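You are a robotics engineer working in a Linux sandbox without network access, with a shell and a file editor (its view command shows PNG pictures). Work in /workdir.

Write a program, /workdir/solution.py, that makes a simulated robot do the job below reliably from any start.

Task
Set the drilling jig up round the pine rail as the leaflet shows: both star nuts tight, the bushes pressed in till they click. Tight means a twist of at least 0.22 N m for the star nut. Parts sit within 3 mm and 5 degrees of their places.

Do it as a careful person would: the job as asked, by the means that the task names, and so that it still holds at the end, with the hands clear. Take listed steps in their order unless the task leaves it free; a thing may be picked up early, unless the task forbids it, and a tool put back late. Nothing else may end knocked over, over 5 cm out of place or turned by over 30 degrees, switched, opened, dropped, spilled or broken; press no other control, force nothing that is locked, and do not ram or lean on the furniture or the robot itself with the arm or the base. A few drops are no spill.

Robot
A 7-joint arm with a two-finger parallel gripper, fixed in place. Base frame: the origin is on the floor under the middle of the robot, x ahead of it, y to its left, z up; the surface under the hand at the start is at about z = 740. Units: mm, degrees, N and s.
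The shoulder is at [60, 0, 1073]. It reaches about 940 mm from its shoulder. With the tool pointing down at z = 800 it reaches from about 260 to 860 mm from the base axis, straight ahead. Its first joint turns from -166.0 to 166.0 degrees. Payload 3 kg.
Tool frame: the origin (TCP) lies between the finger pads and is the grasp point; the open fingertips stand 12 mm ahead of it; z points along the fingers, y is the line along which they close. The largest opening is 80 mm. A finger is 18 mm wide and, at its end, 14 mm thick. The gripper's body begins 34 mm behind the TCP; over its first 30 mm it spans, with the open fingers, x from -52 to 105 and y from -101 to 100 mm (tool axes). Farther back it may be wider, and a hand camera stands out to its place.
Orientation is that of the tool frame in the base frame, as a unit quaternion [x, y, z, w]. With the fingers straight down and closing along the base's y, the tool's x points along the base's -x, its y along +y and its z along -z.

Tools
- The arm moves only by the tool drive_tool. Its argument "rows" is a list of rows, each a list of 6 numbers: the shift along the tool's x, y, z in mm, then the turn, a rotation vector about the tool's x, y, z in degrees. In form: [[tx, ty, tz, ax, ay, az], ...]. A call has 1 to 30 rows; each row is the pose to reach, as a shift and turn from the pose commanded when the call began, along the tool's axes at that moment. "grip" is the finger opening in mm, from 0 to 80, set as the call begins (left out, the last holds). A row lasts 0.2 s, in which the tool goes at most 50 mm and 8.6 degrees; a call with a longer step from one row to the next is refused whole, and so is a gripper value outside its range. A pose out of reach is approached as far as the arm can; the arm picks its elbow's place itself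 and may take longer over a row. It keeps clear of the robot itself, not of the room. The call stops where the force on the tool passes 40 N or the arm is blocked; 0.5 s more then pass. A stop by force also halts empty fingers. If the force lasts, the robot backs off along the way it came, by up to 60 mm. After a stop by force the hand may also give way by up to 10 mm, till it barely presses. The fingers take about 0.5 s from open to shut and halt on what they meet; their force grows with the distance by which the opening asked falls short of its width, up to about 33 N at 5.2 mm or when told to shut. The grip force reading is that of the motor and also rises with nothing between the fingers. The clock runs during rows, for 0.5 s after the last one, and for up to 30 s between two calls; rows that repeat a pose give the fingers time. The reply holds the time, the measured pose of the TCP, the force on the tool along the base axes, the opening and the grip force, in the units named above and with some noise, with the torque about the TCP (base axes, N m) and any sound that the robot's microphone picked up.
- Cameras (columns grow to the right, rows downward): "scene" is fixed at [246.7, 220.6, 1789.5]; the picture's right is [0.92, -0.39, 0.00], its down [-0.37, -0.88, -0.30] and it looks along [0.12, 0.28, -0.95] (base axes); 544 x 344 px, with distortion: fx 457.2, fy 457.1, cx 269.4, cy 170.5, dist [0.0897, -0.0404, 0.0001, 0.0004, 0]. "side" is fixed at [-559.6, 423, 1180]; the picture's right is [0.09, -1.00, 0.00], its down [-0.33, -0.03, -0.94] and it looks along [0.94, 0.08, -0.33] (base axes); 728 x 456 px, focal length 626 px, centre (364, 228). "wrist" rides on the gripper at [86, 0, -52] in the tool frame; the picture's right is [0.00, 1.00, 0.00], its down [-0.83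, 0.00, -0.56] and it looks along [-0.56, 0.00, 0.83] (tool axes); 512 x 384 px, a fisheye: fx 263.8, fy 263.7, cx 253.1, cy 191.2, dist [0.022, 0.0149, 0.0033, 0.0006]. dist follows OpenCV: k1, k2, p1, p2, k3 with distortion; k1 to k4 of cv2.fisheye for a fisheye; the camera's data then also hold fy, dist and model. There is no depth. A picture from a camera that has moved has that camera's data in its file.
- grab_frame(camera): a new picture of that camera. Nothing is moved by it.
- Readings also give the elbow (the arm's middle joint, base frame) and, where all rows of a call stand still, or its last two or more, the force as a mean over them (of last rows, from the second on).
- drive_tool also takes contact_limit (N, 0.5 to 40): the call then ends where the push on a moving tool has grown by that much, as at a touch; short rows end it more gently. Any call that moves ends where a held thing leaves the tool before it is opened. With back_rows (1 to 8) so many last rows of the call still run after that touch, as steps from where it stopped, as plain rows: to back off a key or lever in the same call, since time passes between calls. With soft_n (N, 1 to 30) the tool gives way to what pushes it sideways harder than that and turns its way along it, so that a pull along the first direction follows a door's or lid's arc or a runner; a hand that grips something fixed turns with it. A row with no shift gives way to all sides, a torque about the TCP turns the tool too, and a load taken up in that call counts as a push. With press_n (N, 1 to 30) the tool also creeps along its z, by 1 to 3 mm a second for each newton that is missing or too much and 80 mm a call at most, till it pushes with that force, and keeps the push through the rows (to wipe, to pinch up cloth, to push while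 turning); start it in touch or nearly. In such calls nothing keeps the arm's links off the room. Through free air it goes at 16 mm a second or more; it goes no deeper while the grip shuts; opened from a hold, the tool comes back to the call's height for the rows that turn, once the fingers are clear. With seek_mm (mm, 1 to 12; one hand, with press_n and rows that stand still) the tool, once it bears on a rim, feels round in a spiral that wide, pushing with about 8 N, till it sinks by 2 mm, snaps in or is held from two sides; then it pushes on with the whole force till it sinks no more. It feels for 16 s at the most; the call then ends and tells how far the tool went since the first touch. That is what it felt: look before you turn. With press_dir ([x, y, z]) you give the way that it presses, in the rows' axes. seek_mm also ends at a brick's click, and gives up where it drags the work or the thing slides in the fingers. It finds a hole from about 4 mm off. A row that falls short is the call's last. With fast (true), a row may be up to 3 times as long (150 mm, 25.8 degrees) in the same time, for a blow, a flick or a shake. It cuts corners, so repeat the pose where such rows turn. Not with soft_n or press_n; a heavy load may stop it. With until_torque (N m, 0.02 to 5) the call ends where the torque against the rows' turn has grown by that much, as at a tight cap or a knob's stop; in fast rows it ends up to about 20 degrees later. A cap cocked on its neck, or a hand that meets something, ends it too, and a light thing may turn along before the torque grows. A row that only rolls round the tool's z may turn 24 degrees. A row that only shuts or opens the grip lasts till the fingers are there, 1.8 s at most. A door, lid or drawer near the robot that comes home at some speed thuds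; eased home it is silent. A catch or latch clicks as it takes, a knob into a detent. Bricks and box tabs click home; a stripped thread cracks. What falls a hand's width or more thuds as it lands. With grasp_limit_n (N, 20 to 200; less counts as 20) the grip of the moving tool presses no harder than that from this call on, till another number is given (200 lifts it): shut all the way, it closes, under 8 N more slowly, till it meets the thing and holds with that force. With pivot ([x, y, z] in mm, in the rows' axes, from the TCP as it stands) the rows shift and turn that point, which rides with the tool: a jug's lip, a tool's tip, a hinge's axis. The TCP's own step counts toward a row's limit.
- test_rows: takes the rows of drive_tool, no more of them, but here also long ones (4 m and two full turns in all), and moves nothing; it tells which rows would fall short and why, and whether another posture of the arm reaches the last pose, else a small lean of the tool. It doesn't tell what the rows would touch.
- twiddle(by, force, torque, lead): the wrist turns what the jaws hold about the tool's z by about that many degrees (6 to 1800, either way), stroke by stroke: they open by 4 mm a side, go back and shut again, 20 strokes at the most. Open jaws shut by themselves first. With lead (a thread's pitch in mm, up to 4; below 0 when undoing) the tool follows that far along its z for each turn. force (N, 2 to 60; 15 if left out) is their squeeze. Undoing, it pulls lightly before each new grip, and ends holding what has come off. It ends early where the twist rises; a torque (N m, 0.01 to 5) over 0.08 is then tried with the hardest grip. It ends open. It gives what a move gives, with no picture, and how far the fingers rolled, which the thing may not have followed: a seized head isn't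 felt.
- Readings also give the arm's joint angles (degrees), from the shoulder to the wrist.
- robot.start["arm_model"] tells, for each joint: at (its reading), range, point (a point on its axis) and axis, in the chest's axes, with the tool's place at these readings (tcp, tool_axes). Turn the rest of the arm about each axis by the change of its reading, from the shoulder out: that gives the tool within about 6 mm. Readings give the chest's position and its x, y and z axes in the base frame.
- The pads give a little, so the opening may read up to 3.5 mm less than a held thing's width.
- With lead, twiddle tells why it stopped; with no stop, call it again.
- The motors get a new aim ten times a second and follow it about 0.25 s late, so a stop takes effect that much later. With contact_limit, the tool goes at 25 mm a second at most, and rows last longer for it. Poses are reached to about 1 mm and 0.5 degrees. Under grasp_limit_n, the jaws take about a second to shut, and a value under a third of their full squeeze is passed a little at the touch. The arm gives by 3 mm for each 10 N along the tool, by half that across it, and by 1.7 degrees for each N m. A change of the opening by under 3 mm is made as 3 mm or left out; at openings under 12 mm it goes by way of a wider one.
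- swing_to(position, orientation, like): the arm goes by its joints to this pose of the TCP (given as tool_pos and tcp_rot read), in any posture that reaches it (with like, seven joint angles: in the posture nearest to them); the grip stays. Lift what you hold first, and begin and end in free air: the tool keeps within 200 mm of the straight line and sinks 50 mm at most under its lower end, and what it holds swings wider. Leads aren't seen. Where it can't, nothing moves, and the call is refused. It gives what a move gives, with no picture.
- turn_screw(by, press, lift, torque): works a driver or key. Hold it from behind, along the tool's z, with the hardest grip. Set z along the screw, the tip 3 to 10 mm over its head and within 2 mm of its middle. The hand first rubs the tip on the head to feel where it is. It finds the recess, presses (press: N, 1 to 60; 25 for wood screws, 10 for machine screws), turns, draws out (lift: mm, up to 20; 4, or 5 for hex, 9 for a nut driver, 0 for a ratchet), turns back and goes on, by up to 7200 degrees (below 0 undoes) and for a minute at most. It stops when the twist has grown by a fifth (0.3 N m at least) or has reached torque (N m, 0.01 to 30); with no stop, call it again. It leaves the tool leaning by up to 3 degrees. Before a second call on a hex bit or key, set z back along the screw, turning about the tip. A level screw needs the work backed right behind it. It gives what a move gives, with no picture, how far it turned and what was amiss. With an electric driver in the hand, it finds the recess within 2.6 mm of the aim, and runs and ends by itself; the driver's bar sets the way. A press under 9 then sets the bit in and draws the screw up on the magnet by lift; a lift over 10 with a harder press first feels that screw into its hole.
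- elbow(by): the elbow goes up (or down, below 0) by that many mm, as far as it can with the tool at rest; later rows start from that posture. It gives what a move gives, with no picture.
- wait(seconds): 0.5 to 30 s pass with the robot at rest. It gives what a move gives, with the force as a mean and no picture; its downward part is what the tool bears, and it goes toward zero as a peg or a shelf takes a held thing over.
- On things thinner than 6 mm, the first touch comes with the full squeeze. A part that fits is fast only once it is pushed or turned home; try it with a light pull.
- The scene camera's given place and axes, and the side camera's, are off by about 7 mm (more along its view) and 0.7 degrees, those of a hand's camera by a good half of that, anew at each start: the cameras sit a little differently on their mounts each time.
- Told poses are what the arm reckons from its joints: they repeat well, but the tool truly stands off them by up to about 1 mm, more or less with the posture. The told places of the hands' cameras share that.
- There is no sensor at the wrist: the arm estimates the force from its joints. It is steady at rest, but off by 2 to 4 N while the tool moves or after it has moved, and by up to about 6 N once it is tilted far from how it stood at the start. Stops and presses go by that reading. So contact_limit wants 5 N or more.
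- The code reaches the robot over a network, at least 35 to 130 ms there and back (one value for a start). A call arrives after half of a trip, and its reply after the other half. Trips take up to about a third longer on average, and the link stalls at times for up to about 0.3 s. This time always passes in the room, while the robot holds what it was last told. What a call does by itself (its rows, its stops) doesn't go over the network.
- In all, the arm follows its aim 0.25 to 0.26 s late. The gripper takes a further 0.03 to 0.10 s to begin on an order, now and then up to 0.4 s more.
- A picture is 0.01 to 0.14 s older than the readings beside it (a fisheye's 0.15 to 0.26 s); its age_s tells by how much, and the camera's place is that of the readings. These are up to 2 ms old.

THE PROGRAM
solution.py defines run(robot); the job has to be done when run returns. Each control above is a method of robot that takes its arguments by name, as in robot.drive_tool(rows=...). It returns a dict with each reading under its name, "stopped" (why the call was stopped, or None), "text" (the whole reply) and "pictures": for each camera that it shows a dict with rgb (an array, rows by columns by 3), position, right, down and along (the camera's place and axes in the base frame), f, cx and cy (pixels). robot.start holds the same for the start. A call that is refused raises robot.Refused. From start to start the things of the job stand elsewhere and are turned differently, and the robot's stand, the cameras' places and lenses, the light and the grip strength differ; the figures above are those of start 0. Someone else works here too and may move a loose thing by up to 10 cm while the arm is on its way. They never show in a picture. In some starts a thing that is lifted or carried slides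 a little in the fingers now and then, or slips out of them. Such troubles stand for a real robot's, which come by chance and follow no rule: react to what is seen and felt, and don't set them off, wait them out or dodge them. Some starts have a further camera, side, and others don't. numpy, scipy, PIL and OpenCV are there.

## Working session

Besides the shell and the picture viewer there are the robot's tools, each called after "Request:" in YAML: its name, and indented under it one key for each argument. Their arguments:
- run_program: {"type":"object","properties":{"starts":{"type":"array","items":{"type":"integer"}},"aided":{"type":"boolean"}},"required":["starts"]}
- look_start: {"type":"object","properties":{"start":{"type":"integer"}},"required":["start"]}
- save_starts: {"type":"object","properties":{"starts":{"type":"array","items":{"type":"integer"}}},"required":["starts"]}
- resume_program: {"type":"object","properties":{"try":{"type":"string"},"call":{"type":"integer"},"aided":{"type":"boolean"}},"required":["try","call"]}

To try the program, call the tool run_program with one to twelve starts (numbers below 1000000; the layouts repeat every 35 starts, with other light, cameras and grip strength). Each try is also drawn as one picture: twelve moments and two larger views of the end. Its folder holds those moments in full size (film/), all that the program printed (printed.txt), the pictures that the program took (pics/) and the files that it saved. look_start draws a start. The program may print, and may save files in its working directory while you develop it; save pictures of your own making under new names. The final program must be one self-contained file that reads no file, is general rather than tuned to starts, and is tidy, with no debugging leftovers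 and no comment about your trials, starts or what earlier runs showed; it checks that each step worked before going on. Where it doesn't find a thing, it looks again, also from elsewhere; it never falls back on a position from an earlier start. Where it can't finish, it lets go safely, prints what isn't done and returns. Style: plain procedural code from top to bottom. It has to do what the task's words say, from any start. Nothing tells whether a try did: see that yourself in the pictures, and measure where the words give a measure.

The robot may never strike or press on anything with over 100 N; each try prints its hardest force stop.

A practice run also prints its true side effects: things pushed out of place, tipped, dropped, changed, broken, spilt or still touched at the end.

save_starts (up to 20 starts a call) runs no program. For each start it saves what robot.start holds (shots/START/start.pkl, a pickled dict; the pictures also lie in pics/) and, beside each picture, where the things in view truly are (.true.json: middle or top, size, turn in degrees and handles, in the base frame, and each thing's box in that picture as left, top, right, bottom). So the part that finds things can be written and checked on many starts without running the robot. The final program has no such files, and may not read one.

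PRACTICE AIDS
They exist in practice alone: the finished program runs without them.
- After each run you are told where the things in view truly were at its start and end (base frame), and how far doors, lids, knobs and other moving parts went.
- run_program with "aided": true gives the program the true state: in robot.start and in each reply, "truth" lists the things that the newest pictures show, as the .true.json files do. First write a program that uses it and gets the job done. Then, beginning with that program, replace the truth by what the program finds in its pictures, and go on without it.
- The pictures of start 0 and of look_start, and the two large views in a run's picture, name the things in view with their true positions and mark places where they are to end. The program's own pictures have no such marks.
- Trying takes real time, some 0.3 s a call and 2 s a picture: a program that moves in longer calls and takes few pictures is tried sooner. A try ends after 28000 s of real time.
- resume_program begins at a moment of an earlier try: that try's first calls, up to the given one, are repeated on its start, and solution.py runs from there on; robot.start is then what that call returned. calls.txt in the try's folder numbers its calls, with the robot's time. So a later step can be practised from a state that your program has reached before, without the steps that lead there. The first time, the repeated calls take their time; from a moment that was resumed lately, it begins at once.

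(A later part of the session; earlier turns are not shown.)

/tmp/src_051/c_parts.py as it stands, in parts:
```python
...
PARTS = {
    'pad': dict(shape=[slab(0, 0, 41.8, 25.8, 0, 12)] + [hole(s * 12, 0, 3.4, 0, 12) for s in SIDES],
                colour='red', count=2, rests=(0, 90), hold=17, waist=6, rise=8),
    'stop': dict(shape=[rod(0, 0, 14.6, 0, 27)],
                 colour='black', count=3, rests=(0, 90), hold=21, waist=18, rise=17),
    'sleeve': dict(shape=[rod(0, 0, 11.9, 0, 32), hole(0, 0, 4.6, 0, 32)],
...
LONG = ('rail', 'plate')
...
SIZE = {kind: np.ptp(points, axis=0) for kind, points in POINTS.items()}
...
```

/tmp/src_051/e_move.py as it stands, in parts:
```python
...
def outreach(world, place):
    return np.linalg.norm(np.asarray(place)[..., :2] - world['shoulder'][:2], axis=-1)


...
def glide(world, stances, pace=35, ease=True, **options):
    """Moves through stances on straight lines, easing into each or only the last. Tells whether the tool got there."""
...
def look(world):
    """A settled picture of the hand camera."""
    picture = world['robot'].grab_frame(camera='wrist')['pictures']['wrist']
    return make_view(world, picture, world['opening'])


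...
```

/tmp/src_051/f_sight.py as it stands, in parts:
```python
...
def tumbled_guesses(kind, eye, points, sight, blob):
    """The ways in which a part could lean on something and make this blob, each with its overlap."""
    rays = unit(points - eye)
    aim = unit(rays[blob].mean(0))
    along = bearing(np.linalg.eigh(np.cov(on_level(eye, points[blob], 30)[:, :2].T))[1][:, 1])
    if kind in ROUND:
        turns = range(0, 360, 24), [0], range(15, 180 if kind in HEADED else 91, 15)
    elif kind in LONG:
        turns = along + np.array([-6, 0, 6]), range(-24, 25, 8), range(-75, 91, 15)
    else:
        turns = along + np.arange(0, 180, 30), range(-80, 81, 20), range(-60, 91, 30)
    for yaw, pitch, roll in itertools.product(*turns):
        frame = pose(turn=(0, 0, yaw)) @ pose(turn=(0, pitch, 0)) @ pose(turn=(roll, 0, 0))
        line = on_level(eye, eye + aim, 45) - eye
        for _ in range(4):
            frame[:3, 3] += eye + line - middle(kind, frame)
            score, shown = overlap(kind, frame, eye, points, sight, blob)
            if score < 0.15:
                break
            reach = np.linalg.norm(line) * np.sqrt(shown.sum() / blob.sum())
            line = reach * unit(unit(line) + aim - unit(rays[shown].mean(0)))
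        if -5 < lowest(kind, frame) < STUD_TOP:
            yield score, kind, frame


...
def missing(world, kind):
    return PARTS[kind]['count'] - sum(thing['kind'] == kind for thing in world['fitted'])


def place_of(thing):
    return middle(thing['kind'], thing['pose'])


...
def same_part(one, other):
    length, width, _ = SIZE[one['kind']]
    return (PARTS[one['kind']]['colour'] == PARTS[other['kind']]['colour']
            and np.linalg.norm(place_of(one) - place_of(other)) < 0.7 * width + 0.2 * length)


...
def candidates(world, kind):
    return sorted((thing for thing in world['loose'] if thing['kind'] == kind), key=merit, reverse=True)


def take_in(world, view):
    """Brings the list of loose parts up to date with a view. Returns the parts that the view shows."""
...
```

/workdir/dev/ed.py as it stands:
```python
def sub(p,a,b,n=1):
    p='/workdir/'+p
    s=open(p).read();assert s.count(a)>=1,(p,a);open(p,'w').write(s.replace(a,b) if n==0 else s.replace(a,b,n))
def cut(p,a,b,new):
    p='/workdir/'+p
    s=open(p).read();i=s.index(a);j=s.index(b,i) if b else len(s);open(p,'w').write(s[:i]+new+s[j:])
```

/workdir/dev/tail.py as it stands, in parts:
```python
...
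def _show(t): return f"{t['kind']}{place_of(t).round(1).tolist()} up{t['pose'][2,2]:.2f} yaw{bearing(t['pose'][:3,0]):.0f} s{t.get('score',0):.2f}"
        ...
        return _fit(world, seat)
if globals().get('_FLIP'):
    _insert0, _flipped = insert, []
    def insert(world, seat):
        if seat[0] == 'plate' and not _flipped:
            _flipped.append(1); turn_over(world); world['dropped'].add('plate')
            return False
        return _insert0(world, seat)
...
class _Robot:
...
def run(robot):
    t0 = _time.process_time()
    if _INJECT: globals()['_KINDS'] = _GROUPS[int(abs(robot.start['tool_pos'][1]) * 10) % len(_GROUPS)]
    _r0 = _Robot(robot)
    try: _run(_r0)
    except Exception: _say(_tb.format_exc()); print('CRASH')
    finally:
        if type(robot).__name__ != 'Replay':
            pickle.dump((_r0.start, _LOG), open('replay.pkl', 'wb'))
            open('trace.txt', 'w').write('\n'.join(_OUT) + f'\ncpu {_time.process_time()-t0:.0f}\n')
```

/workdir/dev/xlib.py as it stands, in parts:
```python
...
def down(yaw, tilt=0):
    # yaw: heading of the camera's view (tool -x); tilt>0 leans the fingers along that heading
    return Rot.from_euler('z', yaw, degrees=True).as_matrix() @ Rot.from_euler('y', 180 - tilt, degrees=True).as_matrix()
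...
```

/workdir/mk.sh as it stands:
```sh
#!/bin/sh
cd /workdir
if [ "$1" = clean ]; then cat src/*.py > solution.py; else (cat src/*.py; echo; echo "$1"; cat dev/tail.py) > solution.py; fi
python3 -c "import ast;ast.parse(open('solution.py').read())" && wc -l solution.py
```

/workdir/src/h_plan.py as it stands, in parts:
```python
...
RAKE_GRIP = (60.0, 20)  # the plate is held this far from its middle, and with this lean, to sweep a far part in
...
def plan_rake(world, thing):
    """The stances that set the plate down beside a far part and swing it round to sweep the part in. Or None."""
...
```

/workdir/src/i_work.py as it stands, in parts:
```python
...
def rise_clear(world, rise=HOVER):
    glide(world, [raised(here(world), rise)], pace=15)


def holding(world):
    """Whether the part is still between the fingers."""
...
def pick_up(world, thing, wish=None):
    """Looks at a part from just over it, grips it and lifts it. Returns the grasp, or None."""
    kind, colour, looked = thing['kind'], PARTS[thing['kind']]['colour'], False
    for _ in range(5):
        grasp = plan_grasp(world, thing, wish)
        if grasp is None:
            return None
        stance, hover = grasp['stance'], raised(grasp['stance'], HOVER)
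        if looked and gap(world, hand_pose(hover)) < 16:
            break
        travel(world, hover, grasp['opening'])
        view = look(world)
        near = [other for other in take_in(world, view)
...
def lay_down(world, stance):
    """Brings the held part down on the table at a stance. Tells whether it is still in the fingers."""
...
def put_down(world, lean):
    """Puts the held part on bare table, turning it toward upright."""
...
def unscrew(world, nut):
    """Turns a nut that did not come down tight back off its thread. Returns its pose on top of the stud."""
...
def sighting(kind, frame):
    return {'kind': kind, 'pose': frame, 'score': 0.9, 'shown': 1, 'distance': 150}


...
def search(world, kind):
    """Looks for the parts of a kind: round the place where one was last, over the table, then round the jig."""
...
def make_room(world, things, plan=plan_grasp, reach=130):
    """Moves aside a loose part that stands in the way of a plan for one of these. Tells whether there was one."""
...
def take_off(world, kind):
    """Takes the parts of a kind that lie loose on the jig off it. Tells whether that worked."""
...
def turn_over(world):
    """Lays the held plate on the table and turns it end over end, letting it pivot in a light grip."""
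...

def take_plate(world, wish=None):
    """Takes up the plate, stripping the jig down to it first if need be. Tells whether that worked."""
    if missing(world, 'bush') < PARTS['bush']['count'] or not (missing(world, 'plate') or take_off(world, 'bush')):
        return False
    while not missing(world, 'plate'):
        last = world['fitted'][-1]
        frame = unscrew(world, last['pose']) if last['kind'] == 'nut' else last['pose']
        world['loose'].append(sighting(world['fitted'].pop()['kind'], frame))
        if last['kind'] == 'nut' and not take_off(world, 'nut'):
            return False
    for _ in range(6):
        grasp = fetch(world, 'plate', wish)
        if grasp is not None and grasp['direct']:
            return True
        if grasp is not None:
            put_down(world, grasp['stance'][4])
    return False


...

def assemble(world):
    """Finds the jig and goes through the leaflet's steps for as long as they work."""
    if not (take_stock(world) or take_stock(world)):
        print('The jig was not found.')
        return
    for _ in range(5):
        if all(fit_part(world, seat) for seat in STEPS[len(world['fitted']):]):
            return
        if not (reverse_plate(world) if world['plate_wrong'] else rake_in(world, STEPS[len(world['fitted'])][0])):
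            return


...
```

View /workdir/runs/058_start204/film.png

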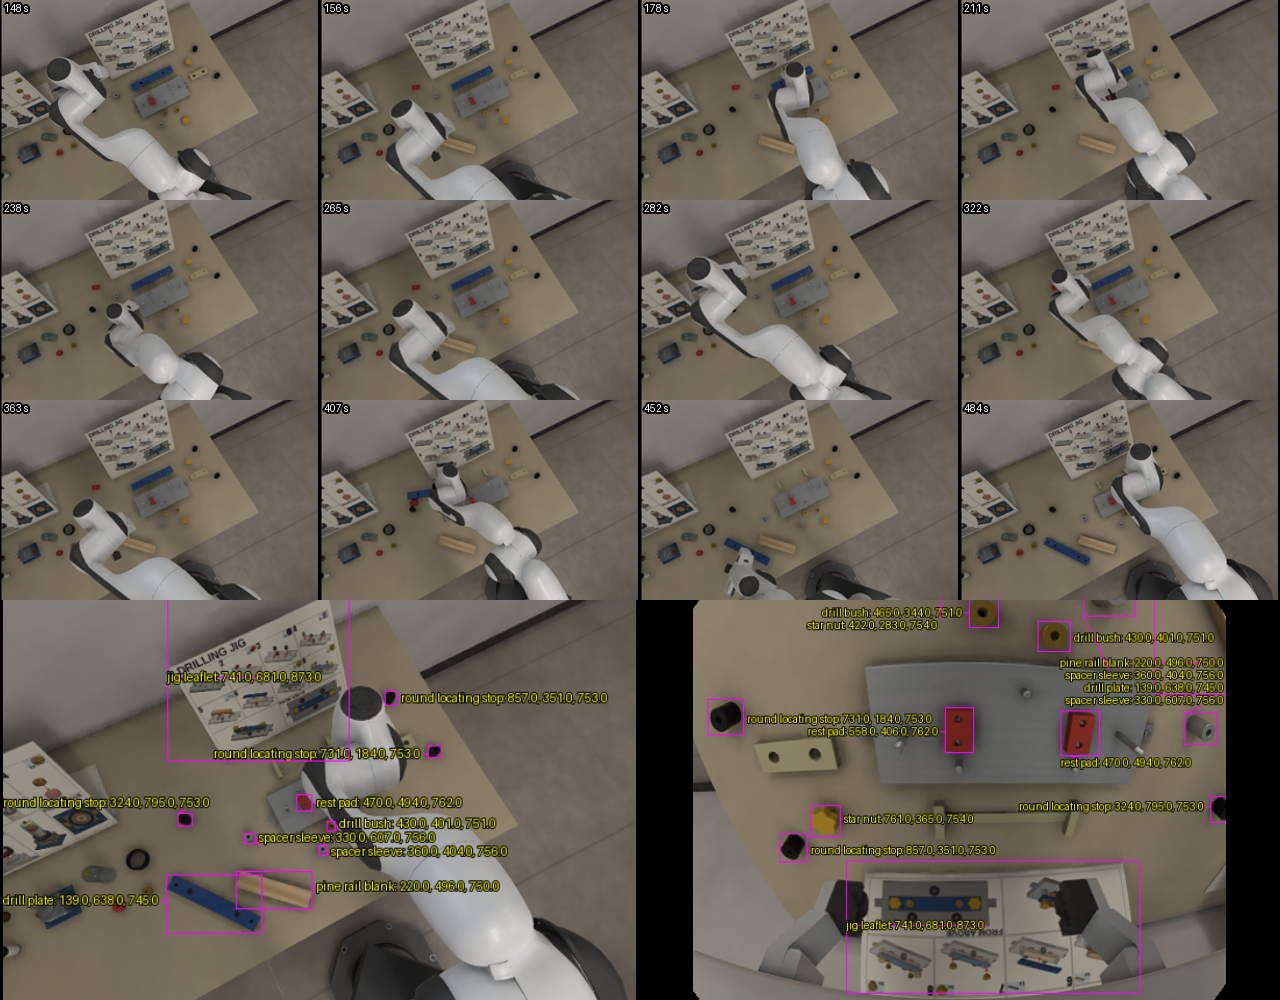

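```bash
cd /workdir && python3 - <<'E'
exec(open('dev/ed.py').read())
sub('dev/tail.py',"""        if seat[0] == 'plate' and not _flipped:""","""        if seat[0] == 'plate' and not _flipped and globals().get('_MODE', 'flip') == 'flip':""")
sub('dev/tail.py',"if globals().get('_FLIP'):","""if globals().get('_FAKE'):
    _fetch, _rake, _raked = fetch, rake_in, []
    def fetch(world, kind, wish=None):
        global FAR_REACH
        if kind == _MODE and not _raked and missing(world, kind) == (1 if kind == 'nut' else 2) and not wish:
            FAR_REACH = max(outreach(world, place_of(t)) for t in candidates(world, kind)) - 35
            world['patience'] -= 10
            return None
        return _fetch(world, kind, wish)
    def rake_in(world, kind):
        _raked.append(1)
        return _rake(world, kind)
if globals().get('_FLIP'):""")
sub('dev/tail.py',"    _r0 = _Robot(robot)\n","    if globals().get('_FAKE'): globals()['_MODE'] = _FAKE[int(abs(robot.start['tool_pos'][1]) * 10) % len(_FAKE)]; print(_MODE)\n    _r0 = _Robot(robot)\n")
E
./mk.sh "_FAKE=['nut','bush','flip'];_FLIP=1"
```

```text
2124 solution.py
```

Request:
run_program:
  starts: [213,214,215,216,217,218]

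```text
start 213: the program ran to its end; ended at 1918 s after 546 calls; force stops 0; side effects: none; picture: runs/059_start213/film.png
truly, at the start (base frame, mm): rest pad middle [540.0, 546.0, 746.0], turned -130.0 degrees; rest pad middle [407.0, 569.0, 746.0], turned 10.0 degrees; round locating stop middle [806.0, 2.0, 753.0], turned 178.0 degrees; round locating stop middle [733.0, -17.0, 753.0], turned 18.0 degrees; round locating stop middle [490.0, 628.0, 753.0], turned -153.0 degrees; pine rail blank middle [246.0, 381.0, 750.0], turned -177.0 degrees; spacer sleeve middle [622.0, 519.0, 756.0], turned 138.0 degrees; spacer sleeve middle [556.0, 597.0, 756.0], turned 73.0 degrees; drill plate middle [672.0, 396.0, 759.0], turned -45.0 degrees; drill bush middle [594.0, 69.0, 751.0], turned -11.0 degrees; drill bush middle [711.0, 119.0, 751.0], turned -27.0 degrees; star nut middle [768.0, 254.0, 754.0], turned -154.0 degrees; star nut middle [888.0, 285.0, 754.0], turned 31.0 degrees
truly, at the end (base frame, mm): rest pad middle [628.0, 265.0, 762.0], turned 135.0 degrees; rest pad middle [541.0, 353.0, 762.0], turned -45.0 degrees; round locating stop middle [558.0, 282.0, 769.0], turned 177.0 degrees; round locating stop middle [568.0, 380.0, 769.0], turned 19.0 degrees; round locating stop middle [656.0, 293.0, 769.0], turned -169.0 degrees; pine rail blank middle [583.0, 310.0, 778.0], turned 135.0 degrees; spacer sleeve middle [505.0, 389.0, 772.0], turned 138.0 degrees; spacer sleeve middle [665.0, 229.0, 772.0], turned 58.0 degrees; drill plate middle [585.0, 309.0, 793.0], turned -45.0 degrees; drill bush middle [634.0, 259.0, 801.0], turned -95.0 degrees; drill bush middle [535.0, 358.0, 801.0], turned 48.0 degrees; star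 nut middle [505.0, 389.0, 812.0], turned 116.0 degrees; star nut middle [665.0, 229.0, 812.0], turned 63.0 degrees; jig leaflet middle [776.0, 608.0, 873.0], turned -48.0 degrees
bush
The bush has slipped out of the fingers.
The jig is set up.

start 214: the program ran to its end; ended at 1649 s after 537 calls; force stops 1, the hardest at 40 N; side effects: none; picture: runs/059_start214/film.png
truly, at the start (base frame, mm): rest pad middle [320.0, 724.0, 746.0], turned -142.0 degrees; rest pad middle [316.0, 837.0, 746.0], turned -97.0 degrees; round locating stop middle [333.0, 325.0, 753.0], turned 116.0 degrees; round locating stop middle [677.0, 569.0, 753.0], turned -28.0 degrees; round locating stop middle [171.0, 827.0, 753.0], turned -25.0 degrees; pine rail blank middle [189.0, 722.0, 750.0], turned 28.0 degrees; spacer sleeve middle [65.0, 794.0, 756.0], turned 150.0 degrees; spacer sleeve middle [80.0, 589.0, 756.0], turned 129.0 degrees; drill plate middle [460.0, 608.0, 759.0], turned -45.0 degrees; drill bush middle [470.0, 379.0, 752.0], turned 134.0 degrees; drill bush middle [719.0, 322.0, 751.0], turned 115.0 degrees; star nut middle [291.0, 416.0, 754.0], turned -158.0 degrees; star nut middle [650.0, 399.0, 754.0], turned 32.0 degrees
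truly, at the end (base frame, mm): rest pad middle [329.0, 565.0, 762.0], turned 135.0 degrees; rest pad middle [416.0, 477.0, 762.0], turned 135.0 degrees; round locating stop middle [356.0, 592.0, 769.0], turned 118.0 degrees; round locating stop middle [346.0, 494.0, 769.0], turned -139.0 degrees; round locating stop middle [444.0, 505.0, 769.0], turned 89.0 degrees; pine rail blank middle [373.0, 521.0, 778.0], turned 135.0 degrees; spacer sleeve middle [453.0, 441.0, 772.0], turned 81.0 degrees; spacer sleeve middle [292.0, 601.0, 772.0], turned 54.0 degrees; drill plate middle [373.0, 521.0, 793.0], turned -45.0 degrees; drill bush middle [422.0, 472.0, 801.0], turned -53.0 degrees; drill bush middle [323.0, 571.0, 801.0], turned -81.0 degrees; star nut middle [453.0, 441.0, 812.0], turned 3.0 degrees; star nut middle [293.0, 601.0, 812.0], turned -55.0 degrees; jig leaflet middle [561.0, 808.0, 873.0], turned -48.0 degrees
nut
The stop has slipped out of the fingers.
The plate has slipped out of the fingers.
The jig is set up.

start 215: the program ran to its end; ended at 1956 s after 556 calls; force stops 2, the hardest at 42 N; side effects: none; picture: runs/059_start215/film.png
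truly, at the start (base frame, mm): rest pad middle [508.0, 542.0, 746.0], turned 163.0 degrees; rest pad middle [322.0, 360.0, 746.0], turned 80.0 degrees; round locating stop middle [681.0, 119.0, 753.0], turned -174.0 degrees; round locating stop middle [909.0, 179.0, 753.0], turned 94.0 degrees; round locating stop middle [312.0, 245.0, 753.0], turned -151.0 degrees; pine rail blank middle [364.0, 629.0, 750.0], turned -158.0 degrees; spacer sleeve middle [244.0, 391.0, 756.0], turned 95.0 degrees; spacer sleeve middle [434.0, 443.0, 756.0], turned -113.0 degrees; drill plate middle [672.0, 396.0, 759.0], turned -45.0 degrees; drill bush middle [832.0, 191.0, 751.0], turned -126.0 degrees; drill bush middle [799.0, 39.0, 751.0], turned 98.0 degrees; star nut middle [478.0, 185.0, 754.0], turned -138.0 degrees; star nut middle [659.0, 33.0, 754.0], turned 178.0 degrees
truly, at the end (base frame, mm): rest pad middle [541.0, 353.0, 762.0], turned 135.0 degrees; rest pad middle [628.0, 265.0, 762.0], turned -44.0 degrees; round locating stop middle [568.0, 380.0, 769.0], turned -171.0 degrees; round locating stop middle [558.0, 282.0, 769.0], turned 105.0 degrees; round locating stop middle [656.0, 293.0, 769.0], turned 177.0 degrees; pine rail blank middle [585.0, 309.0, 778.0], turned -45.0 degrees; spacer sleeve middle [665.0, 229.0, 772.0], turned 35.0 degrees; spacer sleeve middle [504.0, 389.0, 772.0], turned -144.0 degrees; drill plate middle [585.0, 309.0, 793.0], turned -45.0 degrees; drill bush middle [634.0, 260.0, 801.0], turned 68.0 degrees; drill bush middle [535.0, 359.0, 801.0], turned -172.0 degrees; star nut middle [505.0, 389.0, 812.0], turned -55.0 degrees; star nut middle [665.0, 229.0, 812.0], turned -176.0 degrees; jig leaflet middle [832.0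, 478.0, 873.0], turned -56.0 degrees
flip
The bush did not click.
The plate is taken off again and turned over.
The jig is set up.

start 216: the program ran to its end; ended at 1959 s after 555 calls; force stops 2, the hardest at 42 N; side effects: none; picture: runs/059_start216/film.png
truly, at the start (base frame, mm): rest pad middle [412.0, 19.0, 746.0], turned 103.0 degrees; rest pad middle [431.0, -66.0, 746.0], turned 42.0 degrees; round locating stop middle [557.0, -393.0, 753.0], turned 170.0 degrees; round locating stop middle [446.0, -321.0, 753.0], turned -151.0 degrees; round locating stop middle [565.0, 197.0, 753.0], turned 172.0 degrees; pine rail blank middle [382.0, 178.0, 750.0], turned -102.0 degrees; spacer sleeve middle [704.0, 223.0, 756.0], turned 34.0 degrees; spacer sleeve middle [591.0, 389.0, 756.0], turned -65.0 degrees; drill plate middle [705.0, -45.0, 759.0], turned -90.0 degrees; drill bush middle [686.0, -394.0, 751.0], turned 11.0 degrees; drill bush middle [534.0, -249.0, 751.0], turned -162.0 degrees; star nut middle [485.0, -378.0, 754.0], turned 167.0 degrees; star nut middle [720.0, -315.0, 754.0], turned 78.0 degrees
truly, at the end (base frame, mm): rest pad middle [582.0, 17.0, 762.0], turned 90.0 degrees; rest pad middle [582.0, -107.0, 762.0], turned 90.0 degrees; round locating stop middle [544.0, -45.0, 769.0], turned -173.0 degrees; round locating stop middle [621.0, 17.0, 769.0], turned -149.0 degrees; round locating stop middle [621.0, -107.0, 769.0], turned 169.0 degrees; pine rail blank middle [583.0, -46.0, 778.0], turned -90.0 degrees; spacer sleeve middle [582.0, 68.0, 772.0], turned 34.0 degrees; spacer sleeve middle [582.0, -158.0, 772.0], turned -125.0 degrees; drill plate middle [582.0, -45.0, 793.0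], turned -90.0 degrees; drill bush middle [582.0, 25.0, 801.0], turned 86.0 degrees; drill bush middle [582.0, -115.0, 801.0], turned 77.0 degrees; star nut middle [582.0, -158.0, 812.0], turned -160.0 degrees; star nut middle [582.0, 68.0, 812.0], turned -39.0 degrees; jig leaflet middle [887.0, -95.0, 873.0], turned -81.0 degrees
flip
The bush did not click.
The plate is taken off again and turned over.
The jig is set up.

start 217: the program ran to its end; ended at 1842 s after 494 calls; force stops 0; side effects: none; picture: runs/059_start217/film.png
truly, at the start (base frame, mm): rest pad middle [272.0, 364.0, 746.0], turned 6.0 degrees; rest pad middle [296.0, 747.0, 746.0], turned -85.0 degrees; round locating stop middle [307.0, 409.0, 753.0], turned 44.0 degrees; round locating stop middle [632.0, 522.0, 753.0], turned 111.0 degrees; round locating stop middle [165.0, 547.0, 753.0], turned 51.0 degrees; pine rail blank middle [62.0, 731.0, 750.0], turned 42.0 degrees; spacer sleeve middle [224.0, 772.0, 756.0], turned 107.0 degrees; spacer sleeve middle [84.0, 549.0, 756.0], turned 158.0 degrees; drill plate middle [460.0, 608.0, 759.0], turned -45.0 degrees; drill bush middle [499.0, 331.0, 751.0], turned 136.0 degrees; drill bush middle [587.0, 450.0, 751.0], turned -104.0 degrees; star nut middle [619.0, 270.0, 754.0], turned 27.0 degrees; star nut middle [531.0, 424.0, 754.0], turned -115.0 degrees
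truly, at the end (base frame, mm): rest pad middle [329.0, 565.0, 762.0], turned -45.0 degrees; rest pad middle [416.0, 477.0, 762.0], turned 135.0 degrees; round locating stop middle [356.0, 592.0, 769.0], turned 43.0 degrees; round locating stop middle [346.0, 494.0, 769.0], turned 111.0 degrees; round locating stop middle [444.0, 505.0, 770.0], turned -11.0 degrees; pine rail blank middle [372.0, 521.0, 778.0], turned 135.0 degrees; spacer sleeve middle [452.0, 441.0, 772.0], turned 33.0 degrees; spacer sleeve middle [292.0, 601.0, 772.0], turned 82.0 degrees; drill plate middle [372.0, 522.0, 793.0], turned -45.0 degrees; drill bush middle [323.0, 571.0, 801.0], turned -148.0 degrees; drill bush middle [422.0, 472.0, 801.0], turned 150.0 degrees; star nut middle [452.0, 441.0, 812.0], turned 124.0 degrees; star nut middle [293.0, 601.0, 812.0], turned 5.0 degrees; jig leaflet middle [639.0, 750.0, 873.0], turned -41.0 degrees
bush
The jig is set up.

start 218: the program ran to its end; ended at 790 s after 288 calls; force stops 0; side effects: none; picture: runs/059_start218/film.png
truly, at the start (base frame, mm): rest pad middle [795.0, 260.0, 746.0], turned 9.0 degrees; rest pad middle [616.0, 359.0, 746.0], turned -87.0 degrees; round locating stop middle [365.0, -92.0, 753.0], turned 105.0 degrees; round locating stop middle [451.0, -343.0, 753.0], turned 175.0 degrees; round locating stop middle [445.0, -79.0, 753.0], turned 72.0 degrees; pine rail blank middle [581.0, 204.0, 750.0], turned -118.0 degrees; spacer sleeve middle [426.0, 60.0, 756.0], turned -142.0 degrees; spacer sleeve middle [403.0, 230.0, 756.0], turned 17.0 degrees; drill plate middle [705.0, -45.0, 759.0], turned -90.0 degrees; drill bush middle [757.0, 3.0, 751.0], turned -10.0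 degrees; drill bush middle [779.0, -186.0, 751.0], turned 11.0 degrees; star nut middle [508.0, -293.0, 754.0], turned 23.0 degrees; star nut middle [841.0, -288.0, 754.0], turned 155.0 degrees
truly, at the end (base frame, mm): rest pad middle [582.0, 17.0, 762.0], turned -90.0 degrees; rest pad middle [582.0, -107.0, 762.0], turned -90.0 degrees; round locating stop middle [621.0, -107.0, 769.0], turned 101.0 degrees; round locating stop middle [544.0, -45.0, 769.0], turned 174.0 degrees; round locating stop middle [621.0, 17.0, 769.0], turned 74.0 degrees; pine rail blank middle [583.0, -45.0, 778.0], turned -90.0 degrees; spacer sleeve middle [582.0, 68.0, 772.0], turned -142.0 degrees; spacer sleeve middle [582.0, -158.0, 772.0], turned -44.0 degrees; drill plate middle [582.0, -45.0, 793.0], turned -90.0 degrees; drill bush middle [757.0, 3.0, 751.0], turned -10.0 degrees; drill bush middle [779.0, -186.0, 751.0], turned 11.0 degrees; star nut middle [582.0, 68.0, 812.0], turned -42.0 degrees; star nut middle [582.0, -158.0, 812.0], turned 81.0 degrees; thumb nut middle [557.0, 495.0, 747.0], turned -90.0 degrees; lock ring middle [647.0, 488.0, 748.0], turned -90.0 degrees; baffle disc middle [557.0, 575.0, 745.0], turned -90.0 degrees
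bush
Not done: bush, bush.
```

```bash
cd /workdir && for s in 213 214 217 218; do echo == $s; grep -v "measure_hold" runs/059_start$s/trace.txt | grep -n -B1 -A4 "plan_rake\|take_plate" | cut -c1-200 | head -42; done
```

```text
== 213
45-[318 857s] search: bush[173.9, -166.6, 11.5] up1.00 yaw0 s0.96; bush[222.5, -48.6, 11.5] up1.00 yaw0 s0.99
46:[318 857s] plan_rake: bush[222.5, -48.6, 11.5] up1.00 yaw0 s0.99 [303.0, -203.2, 17.0, 104.7, 20.0, 0.0] .. [303.0, -203.2, 17.0, 120.7, 20.0, 0.0]
47-[318 857s] take_off: bush True
48-[325]   twiddle it has come off its thread and is still held 
49-[328 1069s] unscrew: [112.6, -0.5, 65.5] [112.3, 0.0, 156.8, -258.3, 0.5, 0.2]
50-[335 1078s] pick_up: nut[112.5, -0.7, 79.5] up1.00 yaw103 s0.90 -> [112.1, -1.4, 91.5, 101.9, 0.0, 0.0] direct=True m7 cost 0
--
58-[370 1330s] pick_up: plate[-1.0, 0.1, 53.1] up1.00 yaw-180 s0.90 -> [58.9, -0.4, 63.6, -180.0, 20.0, -0.1] direct=True m7 cost 45
59:[370 1330s] take_plate: True [-51.1, -0.6, 34.8]
60:[370 1330s] plan_rake: bush[222.5, -48.6, 11.5] up1.00 yaw0 s0.99 None
61-[374 1343s] put_down: [-379.3, -0.1, 75.7, -249.8, 20.2, -0.0]
62-[374 1343s] rake_in: True bush[173.9, -166.6, 11.5] up1.00 yaw0 s0.96; bush[223.8, -46.5, 11.5] up1.00 yaw0 s0.98
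63-[381 1352s] pick_up: plate[-399.8, 56.5, 6.2] up1.00 yaw111 s0.70 -> [-398.0, 56.0, 13.5, -249.9, 0.0, 0.0] direct=True m7 cost 4
64-[387]   drive_tool stopped in row 2: it sank and bears again, or is held from two sides; the commanded pose i 
== 214
53-[274 680s] search: nut[283.4, 108.7, 14.0] up1.00 yaw18 s1.00
54:[274 680s] plan_rake: nut[283.4, 108.7, 14.0] up1.00 yaw18 s1.00 [392.5, 16.7, 17.0, 120.8, 20.0, 0.0] .. [392.5, 16.7, 17.0, 136.8, 20.0, 0.0]
55-[274 680s] take_off: bush True
56-[281]   twiddle it has come off its thread and is still held 
57-[284 874s] unscrew: [-112.7, 0.1, 65.5] [-113.9, -0.0, 158.3, -208.2, 0.2, -0.3]
58-[291 884s] pick_up: nut[-112.6, 0.1, 79.5] up1.00 yaw108 s0.90 -> [-118.1, 1.9, 84.0, 158.8, 0.0, 0.0] direct=True m7 cost 2
--
61-[303 907s] pick_up: plate[-0.0, 0.9, 53.4] up1.00 yaw-180 s0.90 -> [59.8, 0.4, 64.0, -180.1, 20.0, 0.2] direct=True m7 cost 45
62:[303 907s] take_plate: True [-50.7, -0.1, 34.7]
63:[303 907s] plan_rake: nut[283.4, 108.7, 14.0] up1.00 yaw18 s1.00 [392.5, 16.7, 17.0, 120.8, 20.0, 0.0] .. [392.5, 16.7, 17.0, 136.8, 20.0, 0.0]
64-[304]   drive_tool stopped in row 14: the held thing left the tool; the commanded pose is now the measured on 
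65-[304 910s] travel: SHORT of [392.5, 16.7, 52.0, 120.8, 20.0, 0.0] at [220.8, -92.9, 76.5, -239.1, 19.9, 0.2]
66-[306 915s] rake_in: True nut[-221.1, -97.6, 13.5] up1.00 yaw127 s0.70
67-[312 929s] search: plate[174.9, -102.9, 29.0] up0.98 yaw137 s0.86
== 217
41-[281 811s] search: bush[201.3, 101.6, 11.5] up1.00 yaw0 s1.01; bush[223.2, -45.4, 11.5] up1.00 yaw-0 s1.00
42:[281 811s] plan_rake: bush[201.3, 101.6, 11.5] up1.00 yaw0 s1.01 [360.8, 94.8, 17.0, 163.5, 20.0, 0.0] .. [360.8, 94.8, 17.0, 177.5, 20.0, 0.0]
43-[281 811s] take_off: bush True
44-[288]   twiddle it has come off its thread and is still held 
45-[291 1015s] unscrew: [112.8, -0.1, 65.5] [113.1, 0.3, 157.2, -219.0, 0.3, -0.3]
46-[300 1030s] pick_up: nut[112.6, -0.1, 79.5] up1.00 yaw107 s0.90 -> [114.0, 5.5, 84.0, 65.1, 0.0, 0.0] direct=True m7 cost 4
--
54-[334 1267s] pick_up: plate[-0.5, -0.6, 53.5] up1.00 yaw180 s0.90 -> [59.1, -0.5, 63.7, -180.2, 20.0, 0.0] direct=True m7 cost 43
55:[334 1267s] take_plate: True [-50.0, -0.3, 34.5]
56:[334 1267s] plan_rake: bush[201.3, 101.6, 11.5] up1.00 yaw0 s1.01 None
57-[339 1282s] put_down: [-360.1, -240.2, 75.8, -184.8, 19.7, 0.2]
58-[339 1282s] rake_in: True bush[223.2, -45.4, 11.5] up1.00 yaw-0 s1.00
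59-[346 1292s] pick_up: plate[-418.4, -235.5, 5.7] up1.00 yaw175 s0.70 -> [-417.6, -236.3, 14.2, -184.9, 0.0, 0.3] direct=True m7 cost 11
60-[351 1304s] insert: True off [0.5, 1.2, 0.6, -0.1, -0.1, -0.0]
== 218
42-[287 789s] search: bush[-48.3, 176.7, 11.5] up1.00 yaw0 s0.98; bush[139.8, 198.5, 11.5] up1.00 yaw0 s0.99
43:[287 789s] plan_rake: bush[139.8, 198.5, 11.5] up1.00 yaw0 s0.99 None
44:[287 789s] plan_rake: bush[139.8, 198.5, 11.5] up1.00 yaw0 s0.99 None
45-[287 789s] make_room: False
46-[287 789s] rake_in: False bush[-48.3, 176.7, 11.5] up1.00 yaw0 s0.98; bush[139.8, 198.5, 11.5] up1.00 yaw0 s0.99
47-cpu 36
```

```bash
cd /workdir && python3 - <<'E'
exec(open('dev/ed.py').read())
cut('src/i_work.py','def take_plate(','def assemble(','''def strip_down(world):
    """Frees the plate again where it has been fitted, unless a bush is fast in it. Tells whether it is free."""
    if missing(world, 'bush') < PARTS['bush']['count'] or not (missing(world, 'plate') or take_off(world, 'bush')):
        return False
    while not missing(world, 'plate'):
        last = world['fitted'][-1]
        frame = unscrew(world, last['pose']) if last['kind'] == 'nut' else last['pose']
        world['loose'].append(sighting(world['fitted'].pop()['kind'], frame))
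        if last['kind'] == 'nut' and not take_off(world, 'nut'):
            return False
    return True


def take_plate(world, wish=None):
    """Takes up the loose plate, lying flat in the fingers. Tells whether that worked."""
    for _ in range(6):
        grasp = fetch(world, 'plate', wish)
        if grasp is not None and grasp['direct']:
            return True
        if grasp is not None:
            put_down(world, grasp['stance'][4])
    return False


def reverse_plate(world):
    """Takes the plate off again and turns it over. Tells whether that worked.

    The plate's faces look alike, but the bushes click only into its top, and a fall may have left that below.
    """
    print('The plate is taken off again and turned over.')
    world['plate_wrong'] = False
    return strip_down(world) and take_plate(world) and turn_over(world)


def sweep(world, thing):
    """Sweeps a part nearer with the held plate, and puts the plate down."""
    way = plan_rake(world, thing)
    if way and lay_down(world, way[0]):
        print('The', thing['kind'], 'lies out of reach and is swept in with the plate.')
        glide(world, way[1:] + way[-2:-5:-1], ease=False, contact_limit=15)
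        rise_clear(world)
        world['recent'] = []
        take_in(world, look(world))
    if holding(world):
        put_down(world, RAKE_GRIP[1])
    world.update(lost=place_of(thing)[:2], loose=[other for other in world['loose'] if not same_part(other, thing)])


def rake_in(world, kind):
    """Brings the small parts of a kind that lie too far off within reach. Tells whether that was needed and worked."""
    for attempt in range(0 if kind in LONG else 7):
        search(world, kind)
        far = [thing for thing in candidates(world, kind)[:missing(world, kind)]
               if outreach(world, place_of(thing)) > FAR_REACH and not plan_grasp(world, thing)]
        if not far:
            return attempt > 0
        if not plan_rake(world, far[0]):
            if not make_room(world, far, plan_rake, SIZE['plate'][0]):
                return False
        elif not strip_down(world):
            return False
        elif plan_rake(world, far[0]) and take_plate(world, RAKE_GRIP):
            sweep(world, far[0])
    return False


''')
sub('src/i_work.py',"""    for _ in range(5):
        if all(fit_part""","""    for _ in range(4):
        if all(fit_part""")
cut('dev/tail.py',"if globals().get('_FAKE'):\n    _fetch","if globals().get('_FLIP'):","""if globals().get('_FAKE'):
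    _pg, _ps, _ts, _LIMIT = plan_grasp, plan_slide, take_stock, [1e9]
    def _far(world, t): return t['kind'] == _MODE and outreach(world, place_of(t)) > _LIMIT[0]
    def plan_grasp(world, t, wish=None): return None if _far(world, t) else _pg(world, t, wish)
    def plan_slide(world, t): return None if _far(world, t) else _ps(world, t)
    def take_stock(world):
        global FAR_REACH, _MODE
        r = _ts(world)
        t = max((t for t in world['loose'] if t['kind'] in _FAKE and abs(place_of(t)[0]) > 230), key=lambda t: outreach(world, place_of(t)) + 60 * (t['kind'] == 'nut'))
        _MODE = t['kind']; _LIMIT[0] = outreach(world, place_of(t)) - 15; FAR_REACH = _LIMIT[0] - 35; print(_show(t), _LIMIT)
        return r
""")
sub('dev/tail.py',"    if globals().get('_FAKE'): globals()['_MODE'] = _FAKE[int(abs(robot.start['tool_pos'][1]) * 10) % len(_FAKE)]; print(_MODE)\n","")
E
awk 'length>120' src/*.py; grep -n "def same_part" -A8 src/f_sight.py; ./mk.sh "_FAKE=['nut','stop','sleeve','pad']"
```

```text
339:def same_part(one, other):
340-    length, width, _ = SIZE[one['kind']]
341-    return (PARTS[one['kind']]['colour'] == PARTS[other['kind']]['colour']
342-            and np.linalg.norm(place_of(one) - place_of(other)) < 0.7 * width + 0.2 * length)
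343-
344-
345-def merit(thing):
346-    """How far a sighting can be trusted."""
347-    return thing['score'] + 0.2 * thing['shown'] - thing['distance'] / 2000
2135 solution.py
```

Request:
run_program:
  starts: [219,220,221,222,223,224]

```text
start 219: the program ran to its end; ended at 635 s after 339 calls; force stops 0; side effects: none; picture: runs/060_start219/film.png
truly, at the start (base frame, mm): rest pad middle [440.0, 713.0, 746.0], turned -36.0 degrees; rest pad middle [571.0, 613.0, 746.0], turned 35.0 degrees; round locating stop middle [590.0, 9.0, 753.0], turned -76.0 degrees; round locating stop middle [477.0, 147.0, 753.0], turned -87.0 degrees; round locating stop middle [350.0, 267.0, 753.0], turned 51.0 degrees; pine rail blank middle [159.0, 522.0, 750.0], turned 105.0 degrees; spacer sleeve middle [426.0, 611.0, 756.0], turned -148.0 degrees; spacer sleeve middle [315.0, 696.0, 756.0], turned 26.0 degrees; drill plate middle [566.0, 502.0, 759.0], turned -45.0 degrees; drill bush middle [634.0, 552.0, 751.0], turned -32.0 degrees; drill bush middle [719.0, 361.0, 751.0], turned 37.0 degrees; star nut middle [407.0, 234.0, 754.0], turned -149.0 degrees; star nut middle [683.0, 122.0, 754.0], turned 89.0 degrees
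truly, at the end (base frame, mm): rest pad middle [440.0, 713.0, 746.0], turned -36.0 degrees; rest pad middle [571.0, 613.0, 746.0], turned 35.0 degrees; round locating stop middle [590.0, 9.0, 753.0], turned -76.0 degrees; round locating stop middle [477.0, 147.0, 753.0], turned -87.0 degrees; round locating stop middle [350.0, 267.0, 753.0], turned 51.0 degrees; pine rail blank middle [159.0, 522.0, 750.0], turned 105.0 degrees; spacer sleeve middle [426.0, 611.0, 756.0], turned -148.0 degrees; spacer sleeve middle [296.0, 628.0, 756.0], turned -48.0 degrees; drill plate middle [27.0, 614.0, 745.0], turned -87.0 degrees; drill bush middle [353.0, 599.0, 751.0], turned 20.0 degrees; drill bush middle [719.0, 361.0, 751.0], turned 37.0 degrees; star nut middle [407.0, 234.0, 754.0], turned -149.0 degrees; star nut middle [683.0, 122.0, 754.0], turned 89.0 degrees; lock ring middle [148.0, 838.0, 748.0], turned -45.0 degrees; thumb nut middle [79.0, 779.0, 747.0], turned -45.0 degrees; filter bowl middle [86.0, 899.0, 791.0], turned -45.0 degrees
pad[-237.4, 182.9, 6.0] up1.00 yaw99 s0.98 [np.float64(792.938848112653)]
Not done: pad, pad, stop, stop, stop, sleeve, sleeve, rail, plate, nut, nut, bush, bush.

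start 220: the program ran to its end; ended at 884 s after 339 calls; force stops 1, the hardest at 40 N; side effects: none; picture: runs/060_start220/film.png
truly, at the start (base frame, mm): rest pad middle [443.0, 330.0, 746.0], turned 58.0 degrees; rest pad middle [357.0, 534.0, 746.0], turned 112.0 degrees; round locating stop middle [631.0, 23.0, 753.0], turned 109.0 degrees; round locating stop middle [457.0, 181.0, 753.0], turned 116.0 degrees; round locating stop middle [502.0, 623.0, 753.0], turned -22.0 degrees; pine rail blank middle [204.0, 545.0, 750.0], turned -49.0 degrees; spacer sleeve middle [437.0, 743.0, 756.0], turned 127.0 degrees; spacer sleeve middle [434.0, 612.0, 756.0], turned 75.0 degrees; drill plate middle [636.0, 502.0, 759.0], turned -45.0 degrees; drill bush middle [442.0, 243.0, 751.0], turned 122.0 degrees; drill bush middle [751.0, 386.0, 751.0], turned 86.0 degrees; star nut middle [531.0, 246.0, 754.0], turned -22.0 degrees; star nut middle [659.0, 232.0, 754.0], turned 35.0 degrees
truly, at the end (base frame, mm): rest pad middle [505.0, 459.0, 762.0], turned -45.0 degrees; rest pad middle [593.0, 371.0, 762.0], turned 134.0 degrees; round locating stop middle [523.0, 388.0, 769.0], turned 108.0 degrees; round locating stop middle [533.0, 486.0, 769.0], turned 115.0 degrees; round locating stop middle [620.0, 398.0, 769.0], turned -23.0 degrees; pine rail blank middle [550.0, 416.0, 778.0], turned -45.0 degrees; spacer sleeve middle [630.0, 335.0, 772.0], turned 76.0 degrees; spacer sleeve middle [469.0, 495.0, 772.0], turned 75.0 degrees; drill plate middle [549.0, 416.0, 793.0], turned -45.0 degrees; drill bush middle [500.0, 465.0, 801.0], turned -147.0 degrees; drill bush middle [599.0, 366.0, 801.0], turned -34.0 degrees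; star nut middle [470.0, 495.0, 812.0], turned -55.0 degrees; star nut middle [629.0, 335.0, 812.0], turned 1.0 degrees; jig leaflet middle [815.0, 625.0, 873.0], turned -48.0 degrees
sleeve[-311.9, 150.9, 16.0] up1.00 yaw0 s0.92 [np.float64(817.487456711969)]
The sleeve lies out of reach and is swept in with the plate.
The jig is set up.

start 221: the program ran to its end; ended at 1309 s after 565 calls; force stops 0; side effects: none; picture: runs/060_start221/film.png
truly, at the start (base frame, mm): rest pad middle [773.0, 263.0, 746.0], turned -29.0 degrees; rest pad middle [604.0, 343.0, 746.0], turned 79.0 degrees; round locating stop middle [425.0, -229.0, 753.0], turned -8.0 degrees; round locating stop middle [528.0, -259.0, 753.0], turned 47.0 degrees; round locating stop middle [764.0, 176.0, 753.0], turned -22.0 degrees; pine rail blank middle [409.0, 189.0, 750.0], turned 70.0 degrees; spacer sleeve middle [664.0, 310.0, 756.0], turned -138.0 degrees; spacer sleeve middle [590.0, 232.0, 756.0], turned -97.0 degrees; drill plate middle [705.0, 5.0, 759.0], turned -90.0 degrees; drill bush middle [477.0, -28.0, 751.0], turned 58.0 degrees; drill bush middle [759.0, -129.0, 751.0], turned 69.0 degrees; star nut middle [510.0, -181.0, 754.0], turned -29.0 degrees; star nut middle [675.0, -205.0, 754.0], turned -123.0 degrees
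truly, at the end (base frame, mm): rest pad middle [582.0, -57.0, 762.0], turned -90.0 degrees; rest pad middle [582.0, 67.0, 762.0], turned -91.0 degrees; round locating stop middle [544.0, 5.0, 769.0], turned -11.0 degrees; round locating stop middle [620.0, 67.0, 769.0], turned 46.0 degrees; round locating stop middle [621.0, -57.0, 769.0], turned -124.0 degrees; pine rail blank middle [583.0, 4.0, 778.0], turned 90.0 degrees; spacer sleeve middle [582.0, -108.0, 772.0], turned -139.0 degrees; spacer sleeve middle [582.0, 118.0, 772.0], turned -157.0 degrees; drill plate middle [582.0, 5.0, 793.0], turned 90.0 degrees; drill bush middle [582.0, 75.0, 801.0], turned 147.0 degrees; drill bush middle [582.0, -65.0, 801.0], turned -111.0 degrees; star nut middle [582.0, 118.0, 812.0], turned -159.0 degrees; star nut middle [582.0, -108.0, 812.0], turned -158.0 degrees; jig leaflet middle [947.0, -6.0, 873.0], turned -90.0 degrees
pad[-258.9, 190.8, 6.0] up1.00 yaw-29 s0.99 [np.float64(744.8784765151041)]
The pad lies out of reach and is swept in with the plate.
The stop has slipped out of the fingers.
The jig is set up.

start 222: the program ran to its end; ended at 996 s after 385 calls; force stops 0; side effects: none; picture: runs/060_start222/film.png
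truly, at the start (base frame, mm): rest pad middle [528.0, 670.0, 746.0], turned 80.0 degrees; rest pad middle [432.0, 473.0, 746.0], turned -159.0 degrees; round locating stop middle [823.0, 205.0, 753.0], turned -87.0 degrees; round locating stop middle [705.0, 70.0, 753.0], turned 57.0 degrees; round locating stop middle [408.0, 398.0, 753.0], turned -57.0 degrees; pine rail blank middle [317.0, 306.0, 750.0], turned 104.0 degrees; spacer sleeve middle [696.0, 460.0, 756.0], turned -65.0 degrees; spacer sleeve middle [490.0, 559.0, 756.0], turned -126.0 degrees; drill plate middle [672.0, 396.0, 759.0], turned -45.0 degrees; drill bush middle [589.0, 145.0, 751.0], turned 104.0 degrees; drill bush middle [746.0, 22.0, 751.0], turned -145.0 degrees; star nut middle [514.0, 50.0, 754.0], turned 149.0 degrees; star nut middle [740.0, -48.0, 754.0], turned 30.0 degrees; thumb nut middle [185.0, 673.0, 747.0], turned -45.0 degrees; lock ring middle [254.0, 732.0, 748.0], turned -45.0 degrees
truly, at the end (base frame, mm): rest pad middle [629.0, 265.0, 762.0], turned -45.0 degrees; rest pad middle [541.0, 353.0, 762.0], turned 135.0 degrees; round locating stop middle [568.0, 380.0, 769.0], turned -85.0 degrees; round locating stop middle [558.0, 282.0, 769.0], turned 57.0 degrees; round locating stop middle [656.0, 292.0, 769.0], turned -127.0 degrees; pine rail blank middle [585.0, 309.0, 778.0], turned 135.0 degrees; spacer sleeve middle [505.0, 389.0, 772.0], turned -64.0 degrees; spacer sleeve middle [665.0, 230.0, 772.0], turned -158.0 degrees; drill plate middle [585.0, 309.0, 793.0], turned -45.0 degrees; drill bush middle [536.0, 359.0, 801.0], turned -167.0 degrees; drill bush middle [635.0, 260.0, 801.0], turned 125.0 degrees; star nut middle [505.0, 389.0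, 812.0], turned 126.0 degrees; star nut middle [665.0, 229.0, 812.0], turned 65.0 degrees; jig leaflet middle [905.0, 483.0, 873.0], turned -42.0 degrees
pad[-295.5, 213.0, 6.0] up1.00 yaw-145 s0.99 [np.float64(801.9385006795065)]
The pad lies out of reach and is swept in with the plate.
The jig is set up.

start 223: the program ran to its end; ended at 951 s after 367 calls; force stops 0; side effects: none; picture: runs/060_start223/film.png
truly, at the start (base frame, mm): rest pad middle [367.0, 629.0, 746.0], turned 16.0 degrees; rest pad middle [287.0, 426.0, 746.0], turned 93.0 degrees; round locating stop middle [643.0, 161.0, 753.0], turned 143.0 degrees; round locating stop middle [780.0, 333.0, 753.0], turned 2.0 degrees; round locating stop middle [366.0, 760.0, 753.0], turned 148.0 degrees; pine rail blank middle [165.0, 477.0, 750.0], turned -96.0 degrees; spacer sleeve middle [444.0, 697.0, 756.0], turned -46.0 degrees; spacer sleeve middle [320.0, 503.0, 756.0], turned -150.0 degrees; drill plate middle [601.0, 467.0, 759.0], turned -45.0 degrees; drill bush middle [532.0, 145.0, 751.0], turned -151.0 degrees; drill bush middle [543.0, 204.0, 751.0], turned 18.0 degrees; star nut middle [360.0, 360.0, 754.0], turned 74.0 degrees; star nut middle [585.0, 32.0, 754.0], turned 23.0 degrees
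truly, at the end (base frame, mm): rest pad middle [470.0, 424.0, 762.0], turned -45.0 degrees; rest pad middle [557.0, 336.0, 762.0], turned 135.0 degrees; round locating stop middle [497.0, 451.0, 769.0], turned 144.0 degrees; round locating stop middle [585.0, 363.0, 769.0], turned 1.0 degrees; round locating stop middle [487.0, 353.0, 769.0], turned 33.0 degrees; pine rail blank middle [515.0, 380.0, 778.0], turned -45.0 degrees; spacer sleeve middle [594.0, 300.0, 772.0], turned -19.0 degrees; spacer sleeve middle [434.0, 460.0, 772.0], turned -149.0 degrees; drill plate middle [514.0, 380.0, 793.0], turned 135.0 degrees; drill bush middle [563.0, 330.0, 801.0], turned 122.0 degrees; drill bush middle [465.0, 430.0, 801.0], turned 108.0 degrees; star nut middle [434.0, 460.0, 812.0], turned -63.0 degrees; star nut middle [594.0, 300.0, 812.0], turned -3.0 degrees; jig leaflet middle [686.0, 659.0, 873.0], turned -46.0 degrees
stop[-373.6, 163.6, 13.5] up1.00 yaw0 s1.00 [np.float64(804.819711390649)]
The stop lies out of reach and is swept in with the plate.
The jig is set up.

start 224: the program ran to its end; ended at 1297 s after 568 calls; force stops 0; side effects: none; picture: runs/060_start224/film.png
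truly, at the start (base frame, mm): rest pad middle [625.0, 366.0, 746.0], turned -40.0 degrees; rest pad middle [667.0, -23.0, 746.0], turned 175.0 degrees; round locating stop middle [540.0, -337.0, 753.0], turned 48.0 degrees; round locating stop middle [479.0, -337.0, 753.0], turned -120.0 degrees; round locating stop middle [791.0, 202.0, 753.0], turned -91.0 degrees; pine rail blank middle [437.0, 307.0, 750.0], turned 157.0 degrees; spacer sleeve middle [467.0, 14.0, 756.0], turned 20.0 degrees; spacer sleeve middle [740.0, 269.0, 756.0], turned 109.0 degrees; drill plate middle [705.0, -45.0, 759.0], turned -90.0 degrees; drill bush middle [463.0, -231.0, 751.0], turned 106.0 degrees; drill bush middle [669.0, -337.0, 751.0], turned 153.0 degrees; star nut middle [538.0, -238.0, 754.0], turned 18.0 degrees; star nut middle [698.0, -216.0, 754.0], turned -7.0 degrees
truly, at the end (base frame, mm): rest pad middle [582.0, 17.0, 762.0], turned -90.0 degrees; rest pad middle [582.0, -107.0, 762.0], turned 89.0 degrees; round locating stop middle [620.0, 17.0, 769.0], turned 49.0 degrees; round locating stop middle [621.0, -107.0, 769.0], turned -123.0 degrees; round locating stop middle [544.0, -45.0, 769.0], turned -140.0 degrees; pine rail blank middle [581.0, -45.0, 778.0], turned -90.0 degrees; spacer sleeve middle [582.0, 68.0, 772.0], turned 20.0 degrees; spacer sleeve middle [582.0, -158.0, 772.0], turned 55.0 degrees; drill plate middle [582.0, -45.0, 793.0], turned 90.0 degrees; drill bush middle [582.0, 25.0, 801.0], turned -165.0 degrees; drill bush middle [582.0, -115.0, 801.0], turned 63.0 degrees; star nut middle [582.0, -158.0, 812.0], turned -98.0 degrees; star nut middle [582.0, 68.0, 812.0], turned -98.0 degrees; jig leaflet middle [903.0, -93.0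, 873.0], turned -92.0 degrees
stop[-247.0, 207.9, 13.5] up1.00 yaw0 s1.01 [np.float64(741.8371410622747)]
The stop lies out of reach and is swept in with the plate.
The jig is set up.
```

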